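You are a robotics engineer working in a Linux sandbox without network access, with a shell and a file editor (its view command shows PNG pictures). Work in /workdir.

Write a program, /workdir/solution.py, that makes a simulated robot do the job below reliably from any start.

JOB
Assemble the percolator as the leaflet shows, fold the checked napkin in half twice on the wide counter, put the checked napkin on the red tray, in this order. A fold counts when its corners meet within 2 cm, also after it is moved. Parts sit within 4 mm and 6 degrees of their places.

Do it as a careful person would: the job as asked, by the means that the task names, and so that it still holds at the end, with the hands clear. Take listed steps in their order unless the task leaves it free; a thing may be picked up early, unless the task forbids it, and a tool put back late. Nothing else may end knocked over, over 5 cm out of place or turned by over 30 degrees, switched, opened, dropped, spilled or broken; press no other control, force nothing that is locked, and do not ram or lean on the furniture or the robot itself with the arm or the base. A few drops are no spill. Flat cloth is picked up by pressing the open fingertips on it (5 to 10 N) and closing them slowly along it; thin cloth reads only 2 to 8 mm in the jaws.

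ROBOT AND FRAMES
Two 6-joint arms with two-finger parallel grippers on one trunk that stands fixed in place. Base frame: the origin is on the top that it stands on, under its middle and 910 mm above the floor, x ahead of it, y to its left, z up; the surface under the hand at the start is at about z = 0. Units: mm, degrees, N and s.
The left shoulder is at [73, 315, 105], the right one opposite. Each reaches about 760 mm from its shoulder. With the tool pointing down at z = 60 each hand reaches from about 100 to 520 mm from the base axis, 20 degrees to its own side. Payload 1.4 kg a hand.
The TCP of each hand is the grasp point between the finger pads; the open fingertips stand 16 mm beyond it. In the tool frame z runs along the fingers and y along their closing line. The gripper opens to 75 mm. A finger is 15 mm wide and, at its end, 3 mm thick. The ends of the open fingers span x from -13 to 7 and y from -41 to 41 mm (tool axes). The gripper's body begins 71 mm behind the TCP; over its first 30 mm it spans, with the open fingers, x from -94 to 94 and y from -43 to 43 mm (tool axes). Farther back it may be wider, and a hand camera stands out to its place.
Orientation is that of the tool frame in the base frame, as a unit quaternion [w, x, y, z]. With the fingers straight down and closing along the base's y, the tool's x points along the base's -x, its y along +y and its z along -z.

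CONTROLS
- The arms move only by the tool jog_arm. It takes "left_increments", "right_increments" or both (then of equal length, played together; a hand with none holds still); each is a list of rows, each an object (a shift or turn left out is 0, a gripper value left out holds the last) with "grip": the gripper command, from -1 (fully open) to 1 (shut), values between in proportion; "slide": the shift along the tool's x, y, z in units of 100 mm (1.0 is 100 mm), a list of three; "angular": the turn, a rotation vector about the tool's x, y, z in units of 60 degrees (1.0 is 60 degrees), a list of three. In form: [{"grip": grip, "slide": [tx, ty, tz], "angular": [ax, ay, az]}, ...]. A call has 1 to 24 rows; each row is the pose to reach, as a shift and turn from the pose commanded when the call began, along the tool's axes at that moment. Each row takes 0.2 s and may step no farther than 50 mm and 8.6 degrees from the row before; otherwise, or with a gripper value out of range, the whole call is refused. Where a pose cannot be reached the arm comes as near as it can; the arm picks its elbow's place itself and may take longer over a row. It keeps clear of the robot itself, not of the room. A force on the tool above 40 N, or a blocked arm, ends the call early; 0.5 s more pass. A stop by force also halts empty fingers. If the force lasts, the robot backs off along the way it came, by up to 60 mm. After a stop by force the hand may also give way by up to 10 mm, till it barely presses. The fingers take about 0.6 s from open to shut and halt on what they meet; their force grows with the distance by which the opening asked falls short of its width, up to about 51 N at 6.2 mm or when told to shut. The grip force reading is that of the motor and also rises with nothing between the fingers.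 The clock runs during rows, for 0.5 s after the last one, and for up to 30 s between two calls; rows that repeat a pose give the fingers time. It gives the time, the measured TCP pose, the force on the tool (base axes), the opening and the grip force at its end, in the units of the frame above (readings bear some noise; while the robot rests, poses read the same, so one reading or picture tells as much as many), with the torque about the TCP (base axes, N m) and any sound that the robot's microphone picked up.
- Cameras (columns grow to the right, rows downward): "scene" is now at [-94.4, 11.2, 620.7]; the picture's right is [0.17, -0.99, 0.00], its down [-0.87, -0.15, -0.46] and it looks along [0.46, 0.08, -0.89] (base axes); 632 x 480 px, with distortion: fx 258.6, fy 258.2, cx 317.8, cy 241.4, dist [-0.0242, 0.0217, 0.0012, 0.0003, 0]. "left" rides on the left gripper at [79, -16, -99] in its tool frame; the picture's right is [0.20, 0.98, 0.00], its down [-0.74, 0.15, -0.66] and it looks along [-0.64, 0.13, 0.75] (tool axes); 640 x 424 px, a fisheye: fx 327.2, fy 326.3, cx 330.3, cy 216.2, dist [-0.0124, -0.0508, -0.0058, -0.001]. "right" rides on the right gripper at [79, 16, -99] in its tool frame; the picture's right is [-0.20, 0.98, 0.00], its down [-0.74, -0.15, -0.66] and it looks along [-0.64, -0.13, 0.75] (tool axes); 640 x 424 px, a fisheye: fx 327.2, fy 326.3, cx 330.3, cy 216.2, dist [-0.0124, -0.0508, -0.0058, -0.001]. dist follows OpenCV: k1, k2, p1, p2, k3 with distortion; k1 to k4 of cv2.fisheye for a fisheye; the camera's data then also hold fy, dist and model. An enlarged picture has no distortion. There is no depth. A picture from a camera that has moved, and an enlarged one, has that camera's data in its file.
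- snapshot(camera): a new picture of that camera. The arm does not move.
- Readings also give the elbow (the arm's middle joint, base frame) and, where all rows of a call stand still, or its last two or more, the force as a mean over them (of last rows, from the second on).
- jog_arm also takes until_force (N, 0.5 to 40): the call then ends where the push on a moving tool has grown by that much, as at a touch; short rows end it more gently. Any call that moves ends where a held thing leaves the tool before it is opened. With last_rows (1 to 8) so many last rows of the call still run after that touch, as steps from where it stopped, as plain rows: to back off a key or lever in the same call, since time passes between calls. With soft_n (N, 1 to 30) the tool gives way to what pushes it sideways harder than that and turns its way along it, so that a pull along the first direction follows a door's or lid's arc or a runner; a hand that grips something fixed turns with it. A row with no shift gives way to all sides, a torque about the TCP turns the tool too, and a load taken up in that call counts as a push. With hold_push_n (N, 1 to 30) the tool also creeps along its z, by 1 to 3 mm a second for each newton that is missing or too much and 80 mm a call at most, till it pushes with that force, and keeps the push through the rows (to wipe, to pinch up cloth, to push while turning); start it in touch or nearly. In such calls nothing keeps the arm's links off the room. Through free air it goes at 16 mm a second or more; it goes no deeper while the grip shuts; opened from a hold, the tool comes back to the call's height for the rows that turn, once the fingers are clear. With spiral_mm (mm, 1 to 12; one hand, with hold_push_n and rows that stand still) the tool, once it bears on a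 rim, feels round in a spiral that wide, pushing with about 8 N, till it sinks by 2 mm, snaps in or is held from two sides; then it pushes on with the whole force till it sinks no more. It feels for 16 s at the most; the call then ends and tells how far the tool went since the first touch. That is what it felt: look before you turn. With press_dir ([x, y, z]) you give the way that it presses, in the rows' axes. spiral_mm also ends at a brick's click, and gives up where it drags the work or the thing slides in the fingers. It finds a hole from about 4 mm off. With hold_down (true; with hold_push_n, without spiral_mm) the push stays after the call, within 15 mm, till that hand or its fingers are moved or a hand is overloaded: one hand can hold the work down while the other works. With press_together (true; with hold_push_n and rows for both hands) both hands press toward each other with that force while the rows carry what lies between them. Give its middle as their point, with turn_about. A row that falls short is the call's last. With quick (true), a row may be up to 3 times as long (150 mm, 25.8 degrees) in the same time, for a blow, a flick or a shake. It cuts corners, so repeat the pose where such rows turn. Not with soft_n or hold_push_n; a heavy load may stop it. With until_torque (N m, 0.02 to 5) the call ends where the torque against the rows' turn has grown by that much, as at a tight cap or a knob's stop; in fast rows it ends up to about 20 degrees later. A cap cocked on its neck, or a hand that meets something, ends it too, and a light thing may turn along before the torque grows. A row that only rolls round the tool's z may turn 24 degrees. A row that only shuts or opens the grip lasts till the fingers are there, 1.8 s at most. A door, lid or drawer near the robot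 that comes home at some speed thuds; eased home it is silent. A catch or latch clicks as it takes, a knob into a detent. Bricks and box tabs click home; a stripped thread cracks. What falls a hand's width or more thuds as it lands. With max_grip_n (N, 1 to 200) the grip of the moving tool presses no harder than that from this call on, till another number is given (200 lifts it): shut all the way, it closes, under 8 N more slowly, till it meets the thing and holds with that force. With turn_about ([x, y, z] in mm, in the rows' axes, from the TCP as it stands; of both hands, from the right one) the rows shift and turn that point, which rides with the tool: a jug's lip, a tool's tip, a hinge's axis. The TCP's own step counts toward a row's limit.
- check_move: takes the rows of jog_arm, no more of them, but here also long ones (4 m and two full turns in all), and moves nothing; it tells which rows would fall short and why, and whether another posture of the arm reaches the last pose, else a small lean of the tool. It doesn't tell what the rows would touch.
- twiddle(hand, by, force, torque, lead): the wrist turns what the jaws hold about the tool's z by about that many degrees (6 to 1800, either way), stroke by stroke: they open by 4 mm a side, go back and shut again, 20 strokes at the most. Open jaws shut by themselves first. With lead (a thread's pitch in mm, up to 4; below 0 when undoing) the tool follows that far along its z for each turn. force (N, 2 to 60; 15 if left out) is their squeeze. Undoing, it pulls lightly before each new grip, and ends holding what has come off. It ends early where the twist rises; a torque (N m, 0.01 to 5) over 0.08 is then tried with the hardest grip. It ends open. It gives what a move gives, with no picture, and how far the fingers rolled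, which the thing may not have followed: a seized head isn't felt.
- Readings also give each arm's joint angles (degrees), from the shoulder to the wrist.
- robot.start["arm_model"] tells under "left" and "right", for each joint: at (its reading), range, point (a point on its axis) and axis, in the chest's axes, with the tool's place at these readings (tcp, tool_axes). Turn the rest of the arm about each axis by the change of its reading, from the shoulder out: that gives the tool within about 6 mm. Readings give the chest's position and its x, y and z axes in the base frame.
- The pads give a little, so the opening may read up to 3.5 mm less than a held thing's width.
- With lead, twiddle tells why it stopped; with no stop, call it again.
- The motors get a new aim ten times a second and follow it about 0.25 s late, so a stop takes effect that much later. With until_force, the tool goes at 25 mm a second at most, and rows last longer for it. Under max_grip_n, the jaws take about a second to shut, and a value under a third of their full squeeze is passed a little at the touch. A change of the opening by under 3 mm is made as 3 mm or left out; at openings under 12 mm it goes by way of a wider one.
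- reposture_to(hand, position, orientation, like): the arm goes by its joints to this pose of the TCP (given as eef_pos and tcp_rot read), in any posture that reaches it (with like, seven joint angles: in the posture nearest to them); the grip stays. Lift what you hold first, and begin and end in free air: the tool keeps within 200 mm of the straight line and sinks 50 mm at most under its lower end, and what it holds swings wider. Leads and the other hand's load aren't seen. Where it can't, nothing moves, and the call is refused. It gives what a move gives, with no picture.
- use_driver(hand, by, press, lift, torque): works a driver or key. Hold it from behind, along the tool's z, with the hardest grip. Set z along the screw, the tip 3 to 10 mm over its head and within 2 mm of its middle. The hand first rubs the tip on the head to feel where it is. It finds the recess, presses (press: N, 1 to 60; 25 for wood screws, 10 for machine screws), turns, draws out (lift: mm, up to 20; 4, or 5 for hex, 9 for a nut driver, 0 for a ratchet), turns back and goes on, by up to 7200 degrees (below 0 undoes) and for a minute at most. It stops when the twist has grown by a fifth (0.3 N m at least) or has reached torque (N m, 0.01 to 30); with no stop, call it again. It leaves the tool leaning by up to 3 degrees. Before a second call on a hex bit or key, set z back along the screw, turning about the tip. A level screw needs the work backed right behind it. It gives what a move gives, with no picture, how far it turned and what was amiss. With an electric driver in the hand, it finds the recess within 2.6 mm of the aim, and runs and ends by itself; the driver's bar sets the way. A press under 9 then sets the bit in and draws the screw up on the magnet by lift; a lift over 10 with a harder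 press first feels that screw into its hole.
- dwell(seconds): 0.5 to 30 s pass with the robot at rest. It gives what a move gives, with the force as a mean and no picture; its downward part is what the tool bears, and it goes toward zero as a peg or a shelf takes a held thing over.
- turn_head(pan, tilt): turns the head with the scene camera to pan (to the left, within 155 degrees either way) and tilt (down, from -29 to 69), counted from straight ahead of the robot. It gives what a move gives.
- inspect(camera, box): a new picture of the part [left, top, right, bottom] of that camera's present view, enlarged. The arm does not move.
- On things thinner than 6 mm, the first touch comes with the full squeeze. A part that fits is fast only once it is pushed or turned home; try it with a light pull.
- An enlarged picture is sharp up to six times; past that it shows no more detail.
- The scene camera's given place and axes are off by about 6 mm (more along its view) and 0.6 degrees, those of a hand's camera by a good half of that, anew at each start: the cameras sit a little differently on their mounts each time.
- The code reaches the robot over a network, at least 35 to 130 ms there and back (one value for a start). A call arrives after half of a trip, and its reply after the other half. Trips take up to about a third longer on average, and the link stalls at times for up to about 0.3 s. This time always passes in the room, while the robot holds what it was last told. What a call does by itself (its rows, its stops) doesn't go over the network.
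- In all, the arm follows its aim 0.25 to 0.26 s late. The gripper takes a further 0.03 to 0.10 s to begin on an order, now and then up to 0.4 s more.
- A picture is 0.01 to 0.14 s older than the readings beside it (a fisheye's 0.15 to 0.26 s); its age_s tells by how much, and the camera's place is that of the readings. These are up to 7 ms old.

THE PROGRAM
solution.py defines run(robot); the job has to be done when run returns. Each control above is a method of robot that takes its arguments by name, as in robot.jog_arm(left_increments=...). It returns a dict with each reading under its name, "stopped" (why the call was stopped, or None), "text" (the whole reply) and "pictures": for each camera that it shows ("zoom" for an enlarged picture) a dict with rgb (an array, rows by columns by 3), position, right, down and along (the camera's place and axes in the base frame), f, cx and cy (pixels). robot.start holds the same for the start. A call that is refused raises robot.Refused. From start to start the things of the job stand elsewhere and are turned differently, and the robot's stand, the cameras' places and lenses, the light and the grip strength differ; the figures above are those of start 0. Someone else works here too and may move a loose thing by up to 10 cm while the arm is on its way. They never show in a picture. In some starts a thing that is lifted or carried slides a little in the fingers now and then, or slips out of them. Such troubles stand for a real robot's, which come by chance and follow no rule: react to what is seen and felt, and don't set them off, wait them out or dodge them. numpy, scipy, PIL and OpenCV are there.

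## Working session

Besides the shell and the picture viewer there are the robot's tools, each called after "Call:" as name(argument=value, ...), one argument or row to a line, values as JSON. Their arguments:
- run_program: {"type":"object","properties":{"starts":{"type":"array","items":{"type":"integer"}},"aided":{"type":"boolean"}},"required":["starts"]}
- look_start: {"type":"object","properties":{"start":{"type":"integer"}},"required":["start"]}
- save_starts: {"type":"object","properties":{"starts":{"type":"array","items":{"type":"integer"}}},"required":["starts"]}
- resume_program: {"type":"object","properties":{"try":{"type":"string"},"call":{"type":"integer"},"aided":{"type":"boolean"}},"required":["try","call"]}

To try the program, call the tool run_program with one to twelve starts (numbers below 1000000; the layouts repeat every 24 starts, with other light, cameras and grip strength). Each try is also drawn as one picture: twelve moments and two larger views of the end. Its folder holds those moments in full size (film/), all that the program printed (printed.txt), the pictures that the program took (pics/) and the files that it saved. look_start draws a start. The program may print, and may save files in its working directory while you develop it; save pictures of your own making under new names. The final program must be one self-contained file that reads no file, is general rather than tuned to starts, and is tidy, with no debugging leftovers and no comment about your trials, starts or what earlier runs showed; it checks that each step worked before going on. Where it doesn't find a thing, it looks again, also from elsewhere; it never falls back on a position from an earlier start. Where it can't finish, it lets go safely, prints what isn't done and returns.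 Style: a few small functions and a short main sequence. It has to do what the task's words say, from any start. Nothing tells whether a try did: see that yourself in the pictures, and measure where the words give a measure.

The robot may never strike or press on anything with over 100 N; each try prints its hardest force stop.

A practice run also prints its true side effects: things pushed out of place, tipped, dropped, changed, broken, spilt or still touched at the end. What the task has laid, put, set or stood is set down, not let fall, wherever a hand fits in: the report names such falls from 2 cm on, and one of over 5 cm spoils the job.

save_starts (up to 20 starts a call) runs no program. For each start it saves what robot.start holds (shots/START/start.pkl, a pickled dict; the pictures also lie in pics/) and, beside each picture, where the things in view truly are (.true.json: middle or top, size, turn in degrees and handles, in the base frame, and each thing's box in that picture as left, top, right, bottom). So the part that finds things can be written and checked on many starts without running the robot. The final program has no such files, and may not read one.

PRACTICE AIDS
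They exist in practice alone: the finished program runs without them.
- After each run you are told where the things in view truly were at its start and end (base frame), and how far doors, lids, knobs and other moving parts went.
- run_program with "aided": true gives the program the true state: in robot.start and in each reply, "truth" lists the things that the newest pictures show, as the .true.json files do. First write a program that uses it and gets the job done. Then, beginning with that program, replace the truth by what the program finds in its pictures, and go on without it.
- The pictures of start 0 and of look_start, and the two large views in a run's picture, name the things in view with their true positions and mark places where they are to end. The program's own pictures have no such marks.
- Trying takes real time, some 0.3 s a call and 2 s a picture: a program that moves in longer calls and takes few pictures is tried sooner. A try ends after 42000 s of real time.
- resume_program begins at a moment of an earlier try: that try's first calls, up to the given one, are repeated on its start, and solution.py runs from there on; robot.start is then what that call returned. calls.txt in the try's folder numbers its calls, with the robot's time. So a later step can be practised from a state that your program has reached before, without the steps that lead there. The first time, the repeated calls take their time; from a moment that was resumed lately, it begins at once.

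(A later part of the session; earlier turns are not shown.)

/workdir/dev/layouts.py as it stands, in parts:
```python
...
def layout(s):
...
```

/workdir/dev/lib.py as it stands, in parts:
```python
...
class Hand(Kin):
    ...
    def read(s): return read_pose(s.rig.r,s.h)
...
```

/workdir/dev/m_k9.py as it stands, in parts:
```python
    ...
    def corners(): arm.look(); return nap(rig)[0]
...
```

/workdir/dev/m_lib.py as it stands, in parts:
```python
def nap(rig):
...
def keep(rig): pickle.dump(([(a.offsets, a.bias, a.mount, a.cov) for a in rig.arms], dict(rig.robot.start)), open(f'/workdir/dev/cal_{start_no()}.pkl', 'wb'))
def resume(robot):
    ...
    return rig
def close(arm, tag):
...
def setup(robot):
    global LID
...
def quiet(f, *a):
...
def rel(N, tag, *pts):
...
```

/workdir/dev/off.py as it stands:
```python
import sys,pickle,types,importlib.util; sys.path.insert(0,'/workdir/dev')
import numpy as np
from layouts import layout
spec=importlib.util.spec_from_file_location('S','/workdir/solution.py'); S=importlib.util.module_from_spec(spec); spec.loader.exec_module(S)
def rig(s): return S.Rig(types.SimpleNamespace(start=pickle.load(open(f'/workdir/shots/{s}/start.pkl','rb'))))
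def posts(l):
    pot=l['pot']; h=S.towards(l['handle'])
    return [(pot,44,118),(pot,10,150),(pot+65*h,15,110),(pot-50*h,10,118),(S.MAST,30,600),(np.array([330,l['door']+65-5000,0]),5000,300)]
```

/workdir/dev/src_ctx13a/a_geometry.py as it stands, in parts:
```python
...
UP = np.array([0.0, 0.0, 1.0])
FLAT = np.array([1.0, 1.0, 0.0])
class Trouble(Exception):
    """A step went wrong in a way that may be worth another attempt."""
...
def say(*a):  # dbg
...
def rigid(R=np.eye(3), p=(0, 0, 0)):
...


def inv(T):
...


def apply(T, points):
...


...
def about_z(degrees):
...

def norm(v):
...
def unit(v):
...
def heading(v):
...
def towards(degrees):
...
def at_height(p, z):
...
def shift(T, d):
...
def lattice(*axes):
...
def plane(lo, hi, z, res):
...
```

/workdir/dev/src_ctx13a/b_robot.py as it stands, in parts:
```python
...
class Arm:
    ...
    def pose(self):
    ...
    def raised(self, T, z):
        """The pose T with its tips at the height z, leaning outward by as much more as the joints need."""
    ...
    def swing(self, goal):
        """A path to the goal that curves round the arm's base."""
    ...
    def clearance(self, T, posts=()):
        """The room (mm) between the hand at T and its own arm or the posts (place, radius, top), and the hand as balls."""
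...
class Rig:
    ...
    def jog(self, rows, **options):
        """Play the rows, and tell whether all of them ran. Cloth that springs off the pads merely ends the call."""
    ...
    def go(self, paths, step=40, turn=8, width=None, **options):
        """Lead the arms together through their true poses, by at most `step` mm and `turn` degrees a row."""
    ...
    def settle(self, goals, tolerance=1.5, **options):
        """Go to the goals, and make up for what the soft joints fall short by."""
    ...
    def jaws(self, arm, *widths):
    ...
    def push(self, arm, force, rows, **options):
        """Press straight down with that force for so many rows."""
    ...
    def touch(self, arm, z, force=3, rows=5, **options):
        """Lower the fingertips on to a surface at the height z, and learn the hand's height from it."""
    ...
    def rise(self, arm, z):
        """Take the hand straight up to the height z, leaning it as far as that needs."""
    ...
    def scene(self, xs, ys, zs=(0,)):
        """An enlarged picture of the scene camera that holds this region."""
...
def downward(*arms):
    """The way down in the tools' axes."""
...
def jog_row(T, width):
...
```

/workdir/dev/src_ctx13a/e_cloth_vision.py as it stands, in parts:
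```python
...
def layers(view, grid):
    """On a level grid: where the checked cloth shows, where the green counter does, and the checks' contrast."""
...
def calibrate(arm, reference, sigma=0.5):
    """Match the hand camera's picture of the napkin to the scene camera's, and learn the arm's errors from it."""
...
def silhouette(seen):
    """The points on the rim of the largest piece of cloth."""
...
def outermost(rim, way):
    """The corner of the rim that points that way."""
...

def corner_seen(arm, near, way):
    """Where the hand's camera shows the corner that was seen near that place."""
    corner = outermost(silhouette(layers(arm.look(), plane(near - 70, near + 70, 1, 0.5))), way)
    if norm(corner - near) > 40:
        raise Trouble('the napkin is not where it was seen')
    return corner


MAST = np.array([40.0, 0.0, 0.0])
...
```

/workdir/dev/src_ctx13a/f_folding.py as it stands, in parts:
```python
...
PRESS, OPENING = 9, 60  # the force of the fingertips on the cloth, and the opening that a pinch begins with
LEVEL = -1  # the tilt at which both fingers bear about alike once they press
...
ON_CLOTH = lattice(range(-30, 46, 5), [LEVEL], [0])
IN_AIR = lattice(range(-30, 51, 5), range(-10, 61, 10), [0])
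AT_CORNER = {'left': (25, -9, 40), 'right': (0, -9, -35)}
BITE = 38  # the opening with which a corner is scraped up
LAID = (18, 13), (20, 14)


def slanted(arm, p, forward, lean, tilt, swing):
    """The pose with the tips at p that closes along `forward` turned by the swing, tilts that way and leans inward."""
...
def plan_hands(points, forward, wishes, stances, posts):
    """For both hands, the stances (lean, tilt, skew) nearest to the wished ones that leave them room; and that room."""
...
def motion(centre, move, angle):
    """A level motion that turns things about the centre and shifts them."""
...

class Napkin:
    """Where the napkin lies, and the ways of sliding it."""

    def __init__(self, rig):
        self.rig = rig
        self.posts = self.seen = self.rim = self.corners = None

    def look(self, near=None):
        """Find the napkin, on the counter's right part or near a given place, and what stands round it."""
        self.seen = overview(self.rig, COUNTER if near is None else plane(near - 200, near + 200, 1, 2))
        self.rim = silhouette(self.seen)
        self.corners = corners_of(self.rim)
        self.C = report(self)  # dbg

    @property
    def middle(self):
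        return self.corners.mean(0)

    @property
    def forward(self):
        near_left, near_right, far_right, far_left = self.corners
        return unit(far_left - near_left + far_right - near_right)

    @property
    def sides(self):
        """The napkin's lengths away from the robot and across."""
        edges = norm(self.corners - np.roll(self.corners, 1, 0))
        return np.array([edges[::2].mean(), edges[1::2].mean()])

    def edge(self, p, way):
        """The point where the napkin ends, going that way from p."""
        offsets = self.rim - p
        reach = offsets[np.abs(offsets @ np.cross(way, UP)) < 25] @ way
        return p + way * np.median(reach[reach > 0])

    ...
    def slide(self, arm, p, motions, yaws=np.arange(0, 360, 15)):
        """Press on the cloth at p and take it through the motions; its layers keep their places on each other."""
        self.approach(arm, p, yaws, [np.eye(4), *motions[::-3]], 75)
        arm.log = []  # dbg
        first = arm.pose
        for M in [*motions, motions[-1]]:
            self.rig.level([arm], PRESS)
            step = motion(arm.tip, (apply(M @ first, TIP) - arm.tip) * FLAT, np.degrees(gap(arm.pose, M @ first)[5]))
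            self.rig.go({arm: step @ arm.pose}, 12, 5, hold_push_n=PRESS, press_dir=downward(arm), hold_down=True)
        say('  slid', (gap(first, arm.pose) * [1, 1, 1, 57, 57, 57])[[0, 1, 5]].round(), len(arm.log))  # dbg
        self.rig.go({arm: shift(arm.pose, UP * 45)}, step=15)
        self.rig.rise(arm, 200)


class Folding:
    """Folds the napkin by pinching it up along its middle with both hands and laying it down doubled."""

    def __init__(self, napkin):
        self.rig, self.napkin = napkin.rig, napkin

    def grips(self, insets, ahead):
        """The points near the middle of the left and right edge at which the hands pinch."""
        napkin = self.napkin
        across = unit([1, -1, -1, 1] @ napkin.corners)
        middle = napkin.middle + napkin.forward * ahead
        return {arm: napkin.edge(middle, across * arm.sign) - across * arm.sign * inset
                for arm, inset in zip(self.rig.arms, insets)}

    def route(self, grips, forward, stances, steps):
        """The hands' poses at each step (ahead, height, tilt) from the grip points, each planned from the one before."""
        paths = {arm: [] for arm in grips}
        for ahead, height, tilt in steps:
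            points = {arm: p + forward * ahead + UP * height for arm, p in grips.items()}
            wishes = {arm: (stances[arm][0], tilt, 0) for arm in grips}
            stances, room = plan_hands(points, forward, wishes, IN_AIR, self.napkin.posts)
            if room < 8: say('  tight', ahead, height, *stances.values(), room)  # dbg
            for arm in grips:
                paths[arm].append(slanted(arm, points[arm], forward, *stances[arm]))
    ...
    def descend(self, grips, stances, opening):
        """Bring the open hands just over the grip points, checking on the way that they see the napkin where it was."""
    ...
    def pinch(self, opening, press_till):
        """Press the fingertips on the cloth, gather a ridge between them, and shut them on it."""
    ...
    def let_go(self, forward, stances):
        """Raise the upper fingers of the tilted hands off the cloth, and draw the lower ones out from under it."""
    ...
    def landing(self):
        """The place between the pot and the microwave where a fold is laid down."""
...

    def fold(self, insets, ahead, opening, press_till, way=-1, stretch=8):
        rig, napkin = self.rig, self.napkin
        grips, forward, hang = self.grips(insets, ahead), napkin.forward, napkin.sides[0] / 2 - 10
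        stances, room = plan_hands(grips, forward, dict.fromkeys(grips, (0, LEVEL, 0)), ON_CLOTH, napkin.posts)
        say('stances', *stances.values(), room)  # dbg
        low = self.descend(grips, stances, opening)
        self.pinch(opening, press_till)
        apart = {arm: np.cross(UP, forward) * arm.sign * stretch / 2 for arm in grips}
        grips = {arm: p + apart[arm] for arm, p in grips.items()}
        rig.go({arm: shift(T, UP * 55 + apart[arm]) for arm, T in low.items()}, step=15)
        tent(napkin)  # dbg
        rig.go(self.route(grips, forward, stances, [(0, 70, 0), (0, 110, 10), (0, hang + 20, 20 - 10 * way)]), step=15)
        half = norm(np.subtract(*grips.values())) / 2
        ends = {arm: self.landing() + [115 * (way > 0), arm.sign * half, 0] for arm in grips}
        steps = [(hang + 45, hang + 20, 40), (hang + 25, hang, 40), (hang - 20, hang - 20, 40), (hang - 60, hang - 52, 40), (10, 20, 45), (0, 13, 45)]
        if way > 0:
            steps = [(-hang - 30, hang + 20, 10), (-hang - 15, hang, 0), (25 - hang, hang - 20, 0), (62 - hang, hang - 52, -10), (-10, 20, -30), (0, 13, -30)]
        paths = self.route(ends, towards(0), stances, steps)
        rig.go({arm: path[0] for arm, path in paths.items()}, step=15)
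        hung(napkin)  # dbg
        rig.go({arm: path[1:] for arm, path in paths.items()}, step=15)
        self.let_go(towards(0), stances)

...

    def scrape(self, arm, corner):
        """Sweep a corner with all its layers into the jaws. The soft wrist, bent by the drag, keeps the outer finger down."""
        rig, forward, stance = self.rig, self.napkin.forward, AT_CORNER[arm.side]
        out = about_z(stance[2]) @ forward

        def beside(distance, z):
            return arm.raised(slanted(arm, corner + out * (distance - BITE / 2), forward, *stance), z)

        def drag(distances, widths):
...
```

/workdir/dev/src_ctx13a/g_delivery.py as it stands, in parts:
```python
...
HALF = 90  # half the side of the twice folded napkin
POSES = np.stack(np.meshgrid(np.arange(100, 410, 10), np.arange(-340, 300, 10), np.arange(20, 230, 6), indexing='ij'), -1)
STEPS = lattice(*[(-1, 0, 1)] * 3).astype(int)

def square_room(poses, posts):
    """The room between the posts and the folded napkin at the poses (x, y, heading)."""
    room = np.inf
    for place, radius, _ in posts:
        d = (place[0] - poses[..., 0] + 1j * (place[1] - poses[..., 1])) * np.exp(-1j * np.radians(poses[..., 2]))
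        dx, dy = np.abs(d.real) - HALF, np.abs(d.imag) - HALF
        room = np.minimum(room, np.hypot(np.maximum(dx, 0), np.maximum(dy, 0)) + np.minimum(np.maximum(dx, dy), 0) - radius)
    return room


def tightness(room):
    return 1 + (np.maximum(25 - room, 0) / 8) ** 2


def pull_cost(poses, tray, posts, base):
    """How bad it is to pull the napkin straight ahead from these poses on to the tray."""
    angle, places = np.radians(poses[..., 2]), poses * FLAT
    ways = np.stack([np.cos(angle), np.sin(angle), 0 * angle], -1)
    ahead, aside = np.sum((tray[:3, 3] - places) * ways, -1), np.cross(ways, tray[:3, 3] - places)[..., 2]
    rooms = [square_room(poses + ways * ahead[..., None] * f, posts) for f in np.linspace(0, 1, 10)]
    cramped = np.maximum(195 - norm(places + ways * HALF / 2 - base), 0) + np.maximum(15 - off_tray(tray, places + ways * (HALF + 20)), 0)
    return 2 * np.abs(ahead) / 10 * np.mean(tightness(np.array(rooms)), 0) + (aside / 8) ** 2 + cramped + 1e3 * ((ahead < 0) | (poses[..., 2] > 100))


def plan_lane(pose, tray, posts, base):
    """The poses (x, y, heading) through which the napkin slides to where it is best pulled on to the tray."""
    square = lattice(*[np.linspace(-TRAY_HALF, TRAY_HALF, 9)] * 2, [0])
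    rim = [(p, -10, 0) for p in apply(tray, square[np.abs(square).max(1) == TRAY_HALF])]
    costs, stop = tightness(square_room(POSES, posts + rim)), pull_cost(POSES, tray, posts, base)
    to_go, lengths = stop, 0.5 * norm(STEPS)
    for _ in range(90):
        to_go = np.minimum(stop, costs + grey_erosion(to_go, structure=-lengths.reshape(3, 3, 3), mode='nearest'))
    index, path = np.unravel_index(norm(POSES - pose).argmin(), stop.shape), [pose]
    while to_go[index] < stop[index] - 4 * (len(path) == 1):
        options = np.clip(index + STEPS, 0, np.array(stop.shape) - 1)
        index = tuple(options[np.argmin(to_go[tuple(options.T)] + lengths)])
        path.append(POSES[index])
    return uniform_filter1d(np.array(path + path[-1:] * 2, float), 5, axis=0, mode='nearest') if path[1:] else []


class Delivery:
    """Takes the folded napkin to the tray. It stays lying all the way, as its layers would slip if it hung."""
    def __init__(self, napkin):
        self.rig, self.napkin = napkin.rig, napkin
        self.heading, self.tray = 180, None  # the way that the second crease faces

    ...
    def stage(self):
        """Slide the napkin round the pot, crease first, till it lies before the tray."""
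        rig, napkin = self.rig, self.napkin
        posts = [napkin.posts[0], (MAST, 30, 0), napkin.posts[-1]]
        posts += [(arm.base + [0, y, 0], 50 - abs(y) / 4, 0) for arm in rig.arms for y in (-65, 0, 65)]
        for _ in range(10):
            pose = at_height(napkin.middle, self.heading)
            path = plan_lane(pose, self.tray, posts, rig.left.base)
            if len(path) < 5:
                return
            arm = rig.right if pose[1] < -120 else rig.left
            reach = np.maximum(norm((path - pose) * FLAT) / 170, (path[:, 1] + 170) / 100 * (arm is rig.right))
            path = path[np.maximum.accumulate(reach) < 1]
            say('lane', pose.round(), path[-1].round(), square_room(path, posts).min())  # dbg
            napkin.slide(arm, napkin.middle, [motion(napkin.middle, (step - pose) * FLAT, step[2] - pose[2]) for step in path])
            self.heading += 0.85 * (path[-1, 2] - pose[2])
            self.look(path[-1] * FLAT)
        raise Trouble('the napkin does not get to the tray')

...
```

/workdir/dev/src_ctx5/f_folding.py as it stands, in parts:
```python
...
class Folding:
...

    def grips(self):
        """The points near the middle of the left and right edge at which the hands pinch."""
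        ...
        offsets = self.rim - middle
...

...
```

```bash
cd /workdir && cat runs/101*/out.txt | cut -c1-120; python3 tags.py "t:0 t:1 t:2 t:3 t:4 t:5 t:6 t:7 t:8" 420 runs/101*
```

```text
path 0 [ 268. -291.] [ 262. -127.]
1 true [0 0] seen [2 4] [3 4] tip [-90 3] 114
2 true [0 0] seen [2 5] [2 3] tip [-55 1] 80
3 true [3 0] seen [ 7 12] [1 4] tip [-22 2] 53
4 true [14 1] seen [15 6] [4 1] tip [1 2] 32
path 1 [ 256. -290.] [ 261. -124.]
1 true [0 0] seen [2 2] [2 5] tip [-67 1] 116
2 true [0 0] seen [2 3] [2 3] tip [-31 2] 82
3 true [1 0] seen [1 4] [2 2] tip [-14 3] 54
4 true [7 0] seen [9 3] [ 3 -1] tip [0 1] 35
path 2 [ 255. -292.] [ 257. -125.]
1 true [2 1] seen [3 2] [2 5] tip [-44 0] 116
2 true [2 1] seen [3 3] [1 4] tip [-17 3] 80
3 true [2 0] seen [3 2] [1 4] tip [-4 2] 54
4 true [-2 -1] seen [-1 1] [-1 6] tip [0 0] 31
```

View /workdir/pics/m.png

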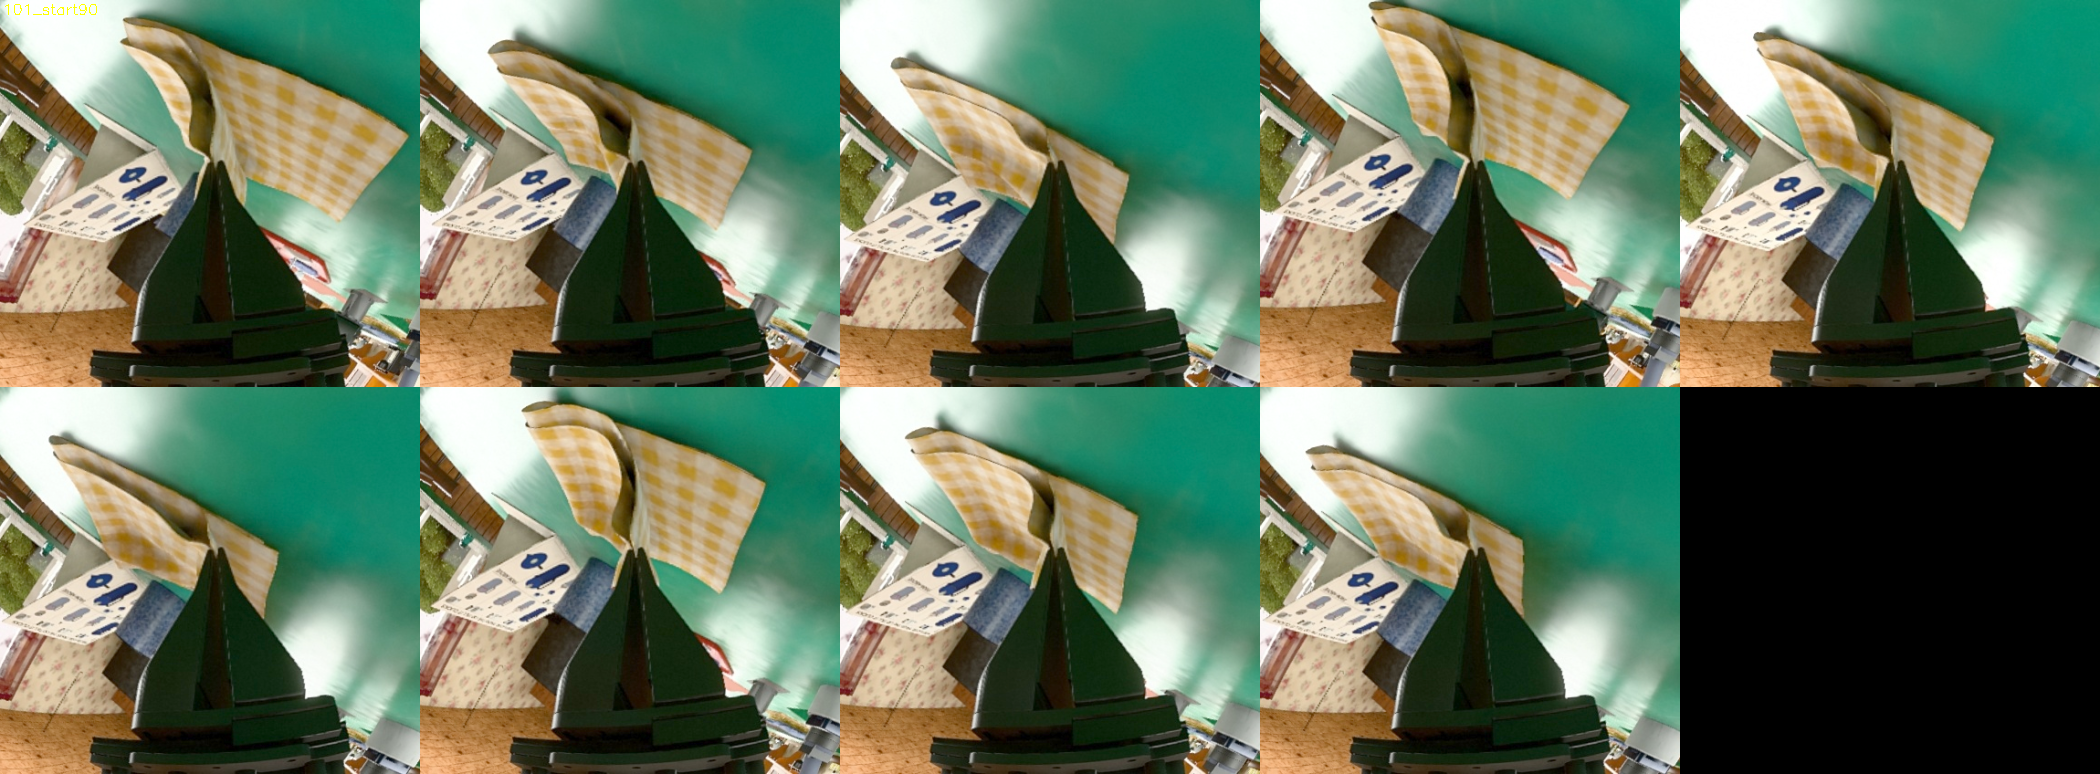

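Call:
resume_program(
  try="100_start113",
  call=146,
  aided=true,
)

```text
start 113: the program ran to its end; ended at 258 s after 61 calls; force stops 0; side effects: gingham napkin is still touched; picture: runs/102_start113/film.png
truly, at the start (base frame, mm): percolator middle [354.0, 130.0, 58.0], turned -171.0 degrees; pump stem middle [406.0, 272.0, 56.0], turned -91.0 degrees; coil spring middle [351.0, 337.0, 12.0], turned -91.0 degrees; coffee strainer middle [414.0, 398.0, 22.0], turned -91.0 degrees; spreader disc middle [282.0, 400.0, 10.0], turned -91.0 degrees; percolator lid middle [288.0, 276.0, 24.0], turned -91.0 degrees; checked napkin middle [415.0, -180.0, 0.0], its own corners [[209.0, -39.0, 1.0], [275.0, -375.0, 1.0], [612.0, -316.0, 1.0], [545.0, 21.0, 1.0]], 100% lying open; wide counter top [400.0, 70.0, 0.0], turned -90.0 degrees; red tray top [347.0, 333.0, 4.0], turned -91.0 degrees; red tray middle [347.0, 333.0, 6.0], turned -91.0 degrees; microwave door middle [481.0, -493.0, 144.0], turned to 0.0 degrees (shut 0.0, open 100.0); microwave time dial middle [236.0, -468.0, 149.0], turned to 0.0 degrees (shut 0.0, open 330.0); microwave stop button middle [258.0, -477.0, 47.0], slid to -0.0 (shut 0.0, open 2.0); microwave start button middle [214.0, -477.0, 47.0], slid to -0.0 (shut 0.0, open 2.0); percolator leaflet middle [708.0, 161.0, 133.0], turned -84.0 degrees; microwave turntable middle [472.0, -663.0, 49.0], turned to 0.0 degrees (shut 0.0, open 90.0)
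truly, at the end (base frame, mm): percolator middle [354.0, 130.0, 58.0], turned -171.0 degrees; pump stem middle [406.0, 272.0, 56.0], turned -91.0 degrees; coffee strainer middle [414.0, 398.0, 22.0], turned -91.0 degrees; percolator lid middle [288.0, 276.0, 24.0], turned -91.0 degrees; checked napkin middle [405.0, -118.0, 47.0], its own corners [[471.0, -192.0, 140.0], [287.0, -216.0, 1.0], [282.0, -211.0, 2.0], [472.0, -204.0, 140.0]], 34% lying open; wide counter top [400.0, 70.0, 0.0], turned -90.0 degrees; red tray top [347.0, 333.0, 4.0], turned -91.0 degrees; microwave door middle [481.0, -493.0, 144.0], turned to 0.0 degrees (shut 0.0, open 100.0); percolator leaflet middle [708.0, 161.0, 133.0], turned -84.0 degrees; microwave time dial middle [236.0, -468.0, 149.0], turned to 0.0 degrees (shut 0.0, open 330.0); microwave stop button middle [258.0, -477.0, 47.0], slid to -0.0 (shut 0.0, open 2.0); red tray middle [347.0, 333.0, 6.0], turned -91.0 degrees
truly, parts that move: microwave door turns from 0 (shut) to 100 (open) degrees: 0 at the start, 0 to 0 on the way, 0 at the end; microwave time dial turns from 0 (shut) to 330 (open) degrees: 0 at the start, 0 to 0 on the way, 0 at the end; microwave stop button slides from 0 (shut) to 2 (open) mm: -0 at the start, -0 to -0 on the way, -0 at the end; microwave start button slides from 0 (shut) to 2 (open) mm: -0 at the start, -0 to -0 on the way, -0 at the end; microwave turntable turns from 0 (shut) to 90 (open) degrees: 0 at the start, 0 to 0 on the way, 0 at the end; toaster cancel button slides from 0 (shut) to 2 (open) mm: -0 at the start, -0 to -0 on the way, -0 at the end; toaster browning dial turns from 0 (shut) to 250 (open) degrees: 100 at the start, 100 to 100 on the way, 100 at the end
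```

```bash
cd /workdir && cat runs/102*/out.txt | cut -c1-120
```

```text
path 0 [ 258. -224.] [242. -55.]
1 true [-12 -1] seen [-18 1] [15 -4] tip [-89 3] 124
2 true [-12 -1] seen [-19 5] [14 -6] tip [-55 6] 89
3 true [-12 -1] seen [-20 7] [15 -7] tip [-23 3] 59
4 true [1 1] seen [19 20] [18 -5] tip [-1 3] 37
path 1 [ 259. -224.] [222. -59.]
1 true [-1 0] seen [-8 3] [-1 1] tip [-66 0] 125
2 true [-1 0] seen [-9 7] [-1 0] tip [-33 3] 87
3 true [-1 0] seen [ 0 26] [ 1 -2] tip [-12 3] 59
4 true [-3 -2] seen [22 11] [-2 -4] tip [-1 -1] 35
path 2 [ 268. -221.] [234. -56.]
1 true [-5 0] seen [-11 3] [ 6 -2] tip [-44 2] 125
2 true [-5 0] seen [-13 5] [ 5 -3] tip [-18 3] 89
3 true [-5 0] seen [19 29] [ 7 -3] tip [-5 0] 56
4 true [-5 0] seen [23 18] [ 6 -5] tip [-1 1] 35
```

```bash
cd /workdir && cat dev/m_k23.py; cat dev/layouts.py; cat dev/src/c_parts.py | sed -n 95,168p
```

```text
def trial(N, arm, corner, stance, W, force, pre, rate, slow=1):
    rig, forward = N.rig, N.forward; out = about_z(stance[2]) @ forward; M = np.c_[-out, np.cross(UP, out), UP]
    def beside(distance, z): return arm.raised(slanted(arm, corner + out * (distance - W / 2), forward, *stance), z)
    def drag(distances, widths):
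        rows = [jog_row(inv(arm.pose) @ shift(arm.pose, -out * d), width) for d, width in zip(distances, widths)]
        rig.jog({arm: rows}, hold_push_n=force, press_dir=downward(arm), hold_down=True)
    def state(pic):
        close(arm, 'b') if pic else arm.look(); C = nap(rig)[0]
        t = round(np.degrees(np.arcsin(arm.pose[2, 1] * np.sign(arm.pose[:3, 1] @ out))))
        return f'w{arm.width:.1f}t{t}o{(corner - arm.tip) @ out - arm.width / 2:.0f}' + (str(((C[[0, 3]] - C0) @ M).round().astype(int).tolist()).replace(' ', '')[1:-1] if C is not None else '')
    rig.go({arm: beside(15, 45)}, width=W); corner = corner_seen(arm, corner, out)
    rig.settle({arm: beside(15, 18)}, 3, step=15); quiet(rig.touch, arm, 0, 4, 8); corner = corner_seen(arm, corner, out); C0 = nap(rig)[0][0]
    rig.go({arm: shift(arm.pose, UP * 25)}, step=10); rig.settle({arm: beside(5, 8)}, step=10)
    rig.push(arm, force, 6, hold_down=True); start = arm.tip
    for _ in range(7):
        if (start - arm.tip) @ out < pre: drag((3, 6, 9), [None] * 3)
    log = [state(0)]
    for w in range(W, 18, -12):
        drag(np.arange(1, 3 * slow + 1) * rate / slow, np.repeat(w - np.arange(1, 4) * 4, slow)); log.append(state(1))
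    rig.jaws(arm, 0, 0); log.append(state(0))
    rig.go({arm: shift(arm.pose, UP * 35 + out * 25)}, step=10); T = slanted(arm, corner - out * 30 + UP * 25, forward, stance[0], 0, stance[2]); rig.go({arm: T}, step=10); log.append(state(1))
    say(stance, W, force, pre, rate, *log)
    rig.go({arm: tilted(shift(T, -UP * 17), out, -10)}, step=8); rig.go({arm: shift(T, out * 25 + UP * 20)}, step=8, width=W)
    return corner
def run(robot):
    rig = resume(robot); N = Napkin(rig); quiet(N.look); rig.on_cloth = True; B = rig.right; c = N.corners[2]
    T = slanted(B, c, N.forward, 0, -9, -35)
    rig.go({B: B.swing(B.raised(T, 220))}, width=39); rig.go({B: B.raised(T, 120)}); calibrate(B, N.seen, 2)
    for args in [((0, -9, -35), 39, 5, 3, 1.5), ((0, -9, -35), 39, 5, 3, 1.5), ((-6, -9, -35), 39, 5, 3, 1.5), ((6, -9, -35), 39, 5, 3, 1.5), ((0, -9, -35), 39, 10, 3, 2)]:
        try: c = trial(N, B, c, *args)
        except Trouble as t: say('FAILED', t); break
import json,pickle,numpy as np,glob
def load(s):
    T={}
    for f in glob.glob(f'/workdir/shots/{s}/pics/000_*.true.json'):
        d=json.load(open(f)); d=d if isinstance(d,list) else d.get('things',d)
        for t in d: T.setdefault(t['name'],{}).update(t)
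    return T
def layout(s):
    T=load(s); C=np.array(T['checked napkin']['own_corners'],float); p=T['percolator']; a=np.radians(p['yaw'])
    pot=np.array([p['centre'][0]+9.5*np.cos(a),p['centre'][1]+9.5*np.sin(a),0]); u=C[3]-C[0]+C[2]-C[1]
    door=T['microwave door']['centre'][1] if 'microwave door' in T else np.nan
    return dict(C=C,c=C.mean(0)*[1,1,0],yaw=np.degrees(np.arctan2(u[1],u[0])),pot=pot,handle=(p['yaw']+360)%360-180,door=door,tray=T['red tray'].get('top',T['red tray'].get('centre')),tyaw=T['red tray']['yaw']%90)
if __name__=='__main__':
    for s in range(24):
        l=layout(s); ml=(l['C'][0]+l['C'][3])/2
        print(s,l['c'][:2].round(),round(l['yaw']),'pot',l['pot'][:2].round(),round(l['handle']),'door',l['door'],'tray',l['tray'][:2],round(l['tyaw']),'pot-midleft',(l['pot']-ml)[:2].round())
def best_fit(view, part, T, span, step, depth=0, tilt=0):
    """The part's best pose within `span` to the sides and `depth` in height of the pose T, and its score."""
    places, scores = search(view, part, T, span, step, depth)
    T, score = rigid(T[:3, :3], places[scores.argmax()]), scores.max()
    return (T, score) if part is SPRING and step > 1 else refine(view, part, T, min(depth, 4), tilt)


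def locate(view, part, p, span, step, depth=0):
    """The place of a part that stands near p, or None if it isn't there."""
    T, score = best_fit(view, part, rigid(p=p), span, step, depth)
    dump(view, part, T, score)  # dbg
    return T[:3, 3] if score > FOUND else None


COUNT = [0]  # dbg
def dump(view, part, T, score):  # dbg
    COUNT[0] += 1; im = view.rgb[..., ::-1].astype(np.uint8).copy(); im[view.hidden > 0] = im[view.hidden > 0] // 2 + np.uint8([60, 0, 60])  # dbg
    for r, z, *_ in part.rings or [(7.5, 0), (7.5, 16)]:  # dbg
        for u in view.pixels(apply(T, circle(UP * z, r, 40))): cv2.circle(im, tuple(np.clip(u, -999, 9999).round().astype(int).tolist()), 1, (0, 255, 255), -1)  # dbg
    cv2.putText(im, f'{COUNT[0]} {score:.2f}', (5, 25), 0, 0.8, (255, 255, 255), 2); cv2.imwrite(f'f{COUNT[0]:03d}_{part.name[:4]}.jpg', im); SCORE[0] = score  # dbg
SCORE = [0]  # dbg
def find_pot(rig, top=POT):
    """The pot's place, and the scene camera's picture of it: a round rim or lid over a blue body."""
    view = rig.scene((170, 600), (-100, 330), (0, 115))
    places, scores = search(view, top, rigid(p=(385, 115, top.seat)), 200, 2.5)
    body = places[:, None] * FLAT + UP[None] * [[20], [50], [80]]
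    red, green, blue = np.moveaxis(sample(blur(view.rgb, 3), view.pixels(body)), -1, 0)
    scores += 0.3 * np.mean((blue > 1.1 * red) & (blue > green), 1)
    pot = locate(view, top, places[scores.argmax()], 5, 1.5)
    if pot is None:
        raise Trouble('the pot is not in sight')
    return pot * FLAT, view


def find_tray(view):
    """The pose of the red tray's middle."""
    grid = plane((50, 0), (700, 680), 8, 4)
    red, green, _ = np.moveaxis(view.top_down(grid) + 4, -1, 0)
    redness, best = np.nan_to_num(np.clip(3 * (red - green) / (red + green), -1, 1)), []
    for yaw in range(0, 90, 3):
        reach = np.abs(plane((-212, -212), (213, 213), 0, 4) @ about_z(yaw)).max(-1) - TRAY_HALF
        inside, outside = (reach < 0) & (reach > -30), (reach > 0) & (reach < 20)
        scores = cv2.filter2D(redness, -1, inside / inside.sum() - outside / outside.sum(), borderType=cv2.BORDER_CONSTANT)
        best.append((scores.max(), yaw, scores.argmax()))
    score, yaw, index = max(best)
    if score < 0.7:
        raise Trouble('the red tray is not in sight')
    return rigid(about_z(yaw), at_height(grid.reshape(-1, 3)[index], TRAY_FLOOR))


def off_tray(tray, points):
    """How far the points lie outside the tray; below 0 inside it."""
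    return np.abs(apply(inv(tray), points)[..., :2]).max(-1) - TRAY_HALF


def survey(view, tray, parts, ruled_out):
    """Where the parts stand: the clearest one is settled first, and hides its place from the others."""
    maps, found, taken = {part: search(view, part, tray, 230, 2.5) for part in parts}, {}, []
    for part, (places, scores) in maps.items():
        scores -= 0.15 * (off_tray(tray, places) > -12) + 0.4 * (part is SPRING)
        for place in ruled_out:
            scores[norm(places - place) < 10] = -1
    while maps:
        part = max(maps, key=lambda k: maps[k][1].max())
        places, scores = maps.pop(part)
        place = found[part] = places[scores.argmax()]
        if off_tray(tray, place) > 0:
            place[2] = 0
        top = place + (place - view.eye) * FLAT * part.body / view.eye[2]
        for other, (places, scores) in maps.items():
            scores[np.minimum(norm(places - place), norm(places - top)) < part.radius + min(other.radius / 2, 12)] = -1
    return found
```

```bash
cd /workdir && cat > dev/t9.py <<'EOF'
from off import *
import time
R=rig(3)
def cloth_room(pose,half,P):
    room=1e9
    for place,radius,_ in P:
        d=np.abs((place-pose*S.FLAT)@S.about_z(pose[2]))[:2]-half
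        room=min(room,S.norm(np.maximum(d,0))+min(d.max(),0)-radius)
    return room
for s in range(24):
    l=layout(s); P=posts(l); G=[P[0],P[-2],P[-1]]+[(a.base+[0,y,0],50-abs(y)/4,0) for a in R.arms for y in (-65,0,65)]
    now=np.r_[l['c'][:2],l['yaw']]
    def rooms(p):
        f=S.towards(p[2]); left=np.cross(S.UP,f); out=[]
        for arm in R.arms:
            r=[arm.clearance(S.slanted(arm,p*S.FLAT+left*155*arm.sign,f,lean,-1,0),P)[0] for lean in (-15,0,15,30)]
            k=int(np.argmax(np.minimum(r,25)-[2,0,1,3])); out.append((round(r[k]),k*15-15))
        return out
    best=[]
    for p in [now,*S.lattice(range(295,440,20),range(-320,-120,15),(-15,0,15,30))]:
        c=cloth_room(p,175,G); d=S.norm((p-now)*[1,1,2])
        if (c<5 or d>170) and p is not now: continue
        o=rooms(p); best.append((min(o[0][0],o[1][0],22)-d*.06,p.round().astype(int).tolist(),o,round(c)))
    print(s,*best[0][1:],'pot',l['pot'][:2].round().astype(int),round(l['handle']),int(l['door']),'->',*max(best)[1:])
EOF
cd dev && time python3 t9.py | tr -d ','
```

```text
0 [417 -202 2] [(-8 15) (-7 -15)] 46 pot [356 109] -4 -493 -> [415 -170 -15] [(25 30) (31 -15)] 35
1 [385 -226 9] [(-24 15) (22 -15)] 54 pot [280  50] 178 -543 -> [395 -215 0] [(25 15) (30 -15)] 46
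2 [408 -265 -2] [(-32 30) (-20 -15)] 38 pot [422  62] -23 -543 -> [395 -230 15] [(24 15) (23 -15)] 34
3 [387 -165 20] [(55 0) (44 -15)] 25 pot [435 113] 49 -493 -> [387 -165 20] [(55 0) (44 -15)] 25
4 [370 -198 4] [(30 0) (47 -15)] 91 pot [401 135] 25 -543 -> [370 -198 4] [(30 0) (47 -15)] 91
5 [348 -196 14] [(21 0) (6 -15)] 21 pot [377  96] 12 -493 -> [335 -170 15] [(24 30) (32 -15)] 27
6 [396 -142 1] [(-20 0) (53 -15)] 41 pot [405 118] -146 -493 -> [435 -140 -15] [(24 15) (26 0)] 23
7 [370 -174 8] [(-19 0) (24 -15)] 56 pot [317 105] 7 -493 -> [355 -170 30] [(27 0) (29 -15)] 19
8 [325 -191 11] [(-17 15) (58 -15)] 7 pot [324  39] -5 -543 -> [395 -215 -15] [(22 30) (36 -15)] 8
9 [385 -175 6] [(-7 0) (22 -15)] 61 pot [403 114] -6 -493 -> [375 -170 15] [(27 0) (33 -15)] 44
10 [369 -138 -5] [(32 0) (7 -15)] 55 pot [364 203] -174 -443 -> [375 -125 -15] [(48 0) (26 -15)] 41
11 [366 -176 8] [(-12 0) (21 -15)] 26 pot [413  78] -175 -493 -> [295 -170 30] [(70 0) (37 -15)] 8
12 [354 -244 1] [(7 15) (51 -15)] 70 pot [430  47] 69 -593 -> [335 -260 0] [(24 15) (34 -15)] 50
13 [422 -167 -6] [(18 30) (29 -15)] 28 pot [329  91] -9 -493 -> [415 -170 -15] [(31 15) (31 -15)] 11
14 [417 -297 -5] [(-32 30) (-1 -15)] 47 pot [437  21] -86 -593 -> [395 -260 15] [(34 15) (25 -15)] 42
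15 [402 -182 -12] [(-26 30) (16 -15)] 38 pot [422  76] -2 -493 -> [375 -170 15] [(23 15) (33 -15)] 7
16 [318 -230 0] [(11 30) (28 0)] 34 pot [410  34] 7 -593 -> [295 -230 0] [(25 0) (28 0)] 10
17 [410 -177 10] [(2 0) (22 -15)] 48 pot [345 129] 9 -493 -> [415 -170 30] [(28 0) (23 -15)] 19
18 [371 -253 8] [(18 15) (-5 -15)] 29 pot [448  67] -171 -543 -> [375 -230 15] [(35 15) (23 -15)] 34
19 [337 -127 1] [(-2 -15) (31 0)] 13 pot [379 105] -14 -493 -> [335 -155 15] [(28 0) (47 -15)] 21
20 [358 -200 -10] [(9 0) (-4 -15)] 28 pot [380 114] 175 -493 -> [335 -170 15] [(28 0) (32 -15)] 44
21 [336 -263 -3] [(-20 15) (32 -15)] 49 pot [334  58] 164 -593 -> [315 -245 15] [(32 0) (31 -15)] 35
22 [351 -158 2] [(-15 30) (36 -15)] 38 pot [393 100] 22 -493 -> [355 -155 15] [(22 15) (48 -15)] 18
23 [396 -142 1] [(-6 15) (53 -15)] 4 pot [341  80] -1 -493 -> [295 -170 15] [(22 15) (32 -15)] 11
real	1m15.598s
user	1m15.451s
sys	0m0.105s
```

```bash
cd /workdir && python3 - <<'EOF'
import re
p='dev/src/f_folding.py'; s=open(p).read()
s=s.replace("""AT_CORNER = {'left': (25, -9, 40), 'right': (0, -9, -35)}
BITE = 38  # the opening with which a corner is scraped up
LAID = (18, 13), (20, 14)
""","""AT_CORNER = {'left': (25, -7.5, 40), 'right': (0, -9, -35)}
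BITE = 38  # the opening with which a corner is scraped up
LAID = {'left': (15, 11), 'right': (16, 10)}  # how far the fingertips stop short of the lying corner, and inside it
SIDE = 343  # of the open napkin
""")
s=s.replace('''class Napkin:
''','''def oblong_room(poses, half, posts):
    """The room between the posts and an oblong with these half sides at the poses (x, y, heading)."""
    room = np.inf
    for place, radius, _ in posts:
        d = (place[0] - poses[..., 0] + 1j * (place[1] - poses[..., 1])) * np.exp(-1j * np.radians(poses[..., 2]))
        dx, dy = np.abs(d.real) - half[0], np.abs(d.imag) - half[1]
        room = np.minimum(room, np.hypot(np.maximum(dx, 0), np.maximum(dy, 0)) + np.minimum(np.maximum(dx, dy), 0) - radius)
    return room


class Napkin:
''')
s=s.replace('''    def edge(self, p, way):
''','''    @property
    def barriers(self):
        """The posts that the lying napkin can run into."""
        bases = [(arm.base + [0, y, 0], 50 - abs(y) / 4, 0) for arm in self.rig.arms for y in (-65, 0, 65)]
        return self.posts[:1] + self.posts[-2:] + bases

    def edge(self, p, way):
''')
s=s.replace('''        self.rig.rise(arm, 200)


class Folding:
''','''        self.rig.rise(arm, 200)

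    def arrange(self, half, hands, places, cost):
        """Slide the napkin to a place (x, y, heading) of low cost where each hand has room in one of its poses on it."""
        def worth(place):
            T = rigid(about_z(place[2]), place * FLAT)
            room = min(oblong_room(place, half, self.barriers) + 20, 22)
            for arm, poses in hands.items():
                room = min(room, max(arm.clearance(T @ pose, self.posts)[0] for pose in poses)) if room > -20 else room
            return room - cost(place)

        goal = max(places, key=worth)
        for margin in (8, 12, 16, 24, 32):
            length, width = self.sides
            now = at_height(self.middle, heading(self.forward) + 90 * (length < 0.75 * width))
            say('arrange', now.round(), round(worth(now)), goal, round(worth(goal)))  # dbg
            if worth(now) > worth(goal) - margin:
                return
            motions = [motion(self.middle, step * FLAT, step[2]) for step in np.linspace(0, goal - now, int(norm(goal - now) / 11) + 3)[1:]]
            self.slide(self.rig.right, self.middle, motions, now[2] + np.arange(90, 450, 30 if half[0] == half[1] else 180))
            self.look()
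        raise Trouble('the napkin does not slide to where there is room')


class Folding:
''')
i=s.index("    def fold(self, insets"); j=s.index("    def scrape(self")
s=s[:i]+'''    def first_fold(self):
        """Pinch the napkin up along its middle till both halves hang, and lay it down doubled."""
        rig, napkin, hang = self.rig, self.napkin, SIDE / 2 - 10
        hands = {arm: [slanted(arm, [0, arm.sign * 155, 0], towards(0), lean, LEVEL, 0) for lean in (-15, 0, 15, 30)] for arm in rig.arms}
        now = at_height(napkin.middle, heading(napkin.forward))
        napkin.arrange((175, 175), hands, [now, *lattice(range(295, 440, 20), range(-305, -120, 15), (-15, 0, 15, 30))],
                       lambda place: norm((place - now) * [0.06, 0.06, 0.12]))
        keep(rig)  # dbg
        grips, forward = self.grips(), napkin.forward
        stances, room = plan_hands(grips, forward, dict.fromkeys(grips, (0, LEVEL, 0)), ON_CLOTH, napkin.posts)
        say('stances', *stances.values(), room)  # dbg
        low = self.descend(grips, stances, 50)
        self.pinch(50, 26)
        apart = {arm: np.cross(UP, forward) * arm.sign * 4 for arm in grips}
        grips = {arm: p + apart[arm] for arm, p in grips.items()}
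        rig.go({arm: shift(T, UP * 55 + apart[arm]) for arm, T in low.items()}, step=15)
        rig.go(self.route(grips, forward, stances, [(0, 70, 0), (0, 110, 10), (0, hang + 20, 30)]), step=15)
        half = norm(np.subtract(*grips.values())) / 2
        ends = {arm: self.landing() + [0, arm.sign * half, 0] for arm in grips}
        steps = [(hang + 45, hang + 20, 40), (hang + 25, hang, 40), (hang - 20, hang - 20, 40), (hang - 60, hang - 52, 40), (10, 20, 45), (0, 13, 45)]
        paths = self.route(ends, towards(0), stances, steps)
        rig.go({arm: path[0] for arm, path in paths.items()}, step=15)
        rig.go({arm: path[1:] for arm, path in paths.items()}, step=15)
        self.let_go(towards(0), stances)

'''+s[j:]
s=s.replace('''    def grips(self, insets, ahead):''','''    def grips(self):''').replace('''        middle = napkin.middle + napkin.forward * ahead
        return {arm: napkin.edge(middle, across * arm.sign) - across * arm.sign * inset
                for arm, inset in zip(self.rig.arms, insets)}
''','''        return {arm: napkin.edge(napkin.middle, across * arm.sign) - across * arm.sign * 16 for arm in self.rig.arms}
''')
i=s.index("    def scrape(self")
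s=s[:i]+'''    def second_fold(self):
        """Turn the doubled napkin lengthwise, take its far corners, draw it out a little, and lay them on the near ones."""
        rig, napkin, arms = self.rig, self.napkin, self.rig.arms[::-1]
        hands = {arm: [slanted(arm, [160, arm.sign * 75, 0], towards(0), *AT_CORNER[arm.side])] for arm in arms}
        napkin.arrange((175, 88), hands, lattice((280, 295, 310), range(-260, -110, 10), (0, 8, 16, 24)),
                       lambda place: norm((place - self.landing() - [20, 25, 0]) * [0.3, 0.05, 0.4]))
        keep(rig)  # dbg
        grips = {arm: Corner(napkin, arm, corner).take() for arm, corner in zip(arms, napkin.corners[2:])}
        rel(napkin, 'held', rig.right.tip)  # dbg
        forward, stances = napkin.forward, dict.fromkeys(arms, (30, 0, 0))
        rig.go(self.route(grips, forward, stances, [(0, 60, 20), (25, 105, 30), (60, 150, 40)]), step=12)
        end = napkin.middle - forward * 20
        rim = silhouette(layers(rig.scene(end[0] + np.array([-110, 110]), end[1] + np.array([-160, 160])), plane(end - 170, end + 170, 1, 1)))
        ways = {arm: unit(np.cross(UP, forward) * arm.sign - 1.5 * forward) for arm in arms}
        lying = {arm: outermost(rim, ways[arm]) for arm in arms}
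        for steps, trust in (([(100, 140, 30), (50, 103, 30)], 30), ([(22, 67, 40)], 8), ([(5, 34, 40), (0, 15, 40)], 0)):
            across = unit(lying[rig.left] - lying[rig.right])
            forward = np.cross(across, UP)
            ends = {arm: lying[arm] + LAID[arm.side] @ np.array([forward, -across * arm.sign]) + UP * 8 * (arm is rig.left and not trust) for arm in arms}
            paths = self.route(ends, forward, stances, steps)
            rig.go(paths, step=12)
            log = []  # dbg
            for arm in arms * (trust > 0):
                with suppress(Trouble):
                    was = lying[arm]  # dbg
                    lying[arm] = corner_seen(arm, lying[arm], ways[arm], trust)
                    log.append((lying[arm] - was)[:2].round())  # dbg
            if log: say(' lay', round(heading(forward)), *log)  # dbg
        rig.settle({arm: path[-1] for arm, path in paths.items()}, 2.5)
        close(rig.right, 'g'); close(rig.left, 'g'); rel(napkin, 'down', rig.right.tip)  # dbg
        self.let_go(forward, stances)


class Corner:
    """A far corner of the doubled napkin, and the hand that takes it."""

    def __init__(self, napkin, arm, place):
        self.rig, self.napkin, self.arm, self.place = napkin.rig, napkin, arm, place
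        self.lean, self.tilt, self.swing = AT_CORNER[arm.side]
        self.out = about_z(self.swing) @ napkin.forward

    def pose(self, distance, z):
        """The hand's pose at the height z, with the open outer finger that far beyond the corner."""
        p = self.place + self.out * (distance - BITE / 2)
        return self.arm.raised(slanted(self.arm, p, self.napkin.forward, self.lean, self.tilt, self.swing), z)

    def approach(self):
        """Set the outer finger on the counter just beyond the corner, and the inner one on the cloth."""
        rig, arm = self.rig, self.arm
        rig.go({arm: self.pose(15, 45)}, width=BITE)
        self.place = corner_seen(arm, self.place, self.out, 40)
        rig.settle({arm: self.pose(15, 18)}, 3, step=15)
        rig.touch(arm, 0, 4, 8)
        self.place = corner_seen(arm, self.place, self.out, 40)
        rig.go({arm: shift(arm.pose, UP * 25)}, step=10)
        rig.settle({arm: self.pose(5, 8)}, step=10)
        rig.push(arm, PRESS + 1, 6, hold_down=True)

    def drag(self, distances, widths):
        arm = self.arm
        rows = [jog_row(inv(arm.pose) @ shift(arm.pose, -self.out * d), width) for d, width in zip(distances, widths)]
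        self.rig.jog({arm: rows}, hold_push_n=PRESS + 1, press_dir=downward(arm), hold_down=True)

    def scrape(self):
        """Sweep the corner into the jaws. The soft wrist, bent by the drag, keeps the outer finger under both layers."""
        arm, start = self.arm, self.arm.tip
        tilt = lambda: round(np.degrees(np.arcsin(arm.pose[2, 1] * np.sign(arm.pose[:3, 1] @ self.out)))); self.log = [round((start - self.place) @ self.out + BITE / 2)]  # dbg
        for _ in range(7):
            if (start - arm.tip) @ self.out < 3:
                self.drag((3, 6, 9), [None] * 3)
        self.log += [tilt(), round((start - arm.tip) @ self.out)]  # dbg
        self.drag(np.arange(1, 7) * 1.5, BITE - np.arange(1, 7) * 4)
        self.log += [tilt(), round((start - arm.tip) @ self.out)]; close(arm, 'b')  # dbg
        self.rig.jaws(arm, 0, 0)

    def is_held(self):
        """Lift the corner and look whether a layer has stayed behind."""
        rig, arm = self.rig, self.arm
        rig.go({arm: shift(arm.pose, UP * 35 + self.out * 20)}, step=10)
        rig.go({arm: self.pose(-35, 50)}, step=10)
        rim = silhouette(layers(arm.look(), plane(self.place - 90, self.place + 90, 1, 1)))
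        cleared = (self.place - outermost(rim, self.out)) @ self.out
        say('scrape', self.log, arm.width, round(cleared), str(apply(inv(arm.pose), nap(rig)[0][[0, 3]]).round().astype(int).tolist()).replace(' ', '') if arm is rig.right and rig.robot.truth else ''); close(arm, 'c')  # dbg
        return arm.width > 1 and cleared > (28 if arm is rig.left else 33)

    def take(self):
        """Get hold of the corner with all its layers, lean the hand out of the other's way, and tell where it is."""
        rig, arm = self.rig, self.arm
        rig.go({arm: arm.swing(self.pose(15, 220))}, width=BITE)
        rig.go({arm: self.pose(15, 120)})
        calibrate(arm, self.napkin.seen, 2)
        for _ in range(4):
            self.approach()
            self.scrape()
            if self.is_held():
                self.lean, self.tilt, self.swing = 30, 0, self.swing / 2
                rig.go({arm: self.pose(-9, 20)}, step=10)
                return self.place - self.out * 28
            rig.go({arm: self.pose(-11, 8)}, step=8)
            rig.go({arm: self.pose(15, 45)}, step=8, width=BITE)
            self.tilt += 1
        raise Trouble('the fingers do not catch the corner')


'''
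open(p,'w').write(s)
p='dev/src/e_cloth_vision.py'; s=open(p).read()
s=s.replace('''def corner_seen(arm, near, way):
    """Where the hand's camera shows the corner that was seen near that place."""''','''def corner_seen(arm, near, way, within):
    """Where the hand's camera shows the corner that was seen near that place."""''').replace("norm(corner - near) > 40","norm(corner - near) > within")
open(p,'w').write(s)
p='dev/src/g_delivery.py'; s=open(p).read()
i=s.index("def square_room"); j=s.index("def tightness")
s=s[:i]+s[j:]
s=s.replace("square_room(poses + ways * ahead[..., None] * f, posts)","oblong_room(poses + ways * ahead[..., None] * f, (HALF, HALF), posts)").replace("square_room(POSES, posts + rim)","oblong_room(POSES, (HALF, HALF), posts + rim)").replace("square_room(path, posts)","oblong_room(path, (HALF, HALF), posts)")
s=s.replace("np.arange(100, 410, 10), np.arange(-340, 300, 10), np.arange(20, 230, 6)","np.arange(100, 500, 10), np.arange(-300, 300, 10), np.arange(-30, 140, 6)")
s=s.replace('''        posts = [napkin.posts[0], (MAST, 30, 0), napkin.posts[-1]]
        posts += [(arm.base + [0, y, 0], 50 - abs(y) / 4, 0) for arm in rig.arms for y in (-65, 0, 65)]
''','''        posts = napkin.barriers
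''').replace("self.heading, self.tray = 180, None","self.heading, self.tray = 0, None")
open(p,'w').write(s)
EOF
cat > dev/m_k25.py <<'EOF'
def run(robot):
    if robot.start['t'] > 1: rig = resume(robot); napkin = Napkin(rig); quiet(napkin.look); napkin.posts = posts(rig)
    else: rig, napkin = setup(robot)
    rig.on_cloth = True; F = Folding(napkin)
    def pic(tag): m = napkin.middle; cv2.imwrite(f's999_{tag}.jpg', cv2.resize(rig.scene(m[0] + np.array([-130, 130]), m[1] + np.array([-150, 150])).rgb[..., ::-1].astype(np.uint8), (632, 480)))
    try:
        if napkin.sides.min() > 250: F.first_fold(); napkin.look()
        if napkin.sides.max() > 250: F.second_fold(); napkin.look(); pic('z')
        keep(rig); Delivery(napkin).run(); pic('y')
    except Trouble as t: say('FAILED', t)
EOF
python3 dev/build.py dev/m_k25.py; grep -l plan_lane dev/t*.py
```

```text
1538 lines
```

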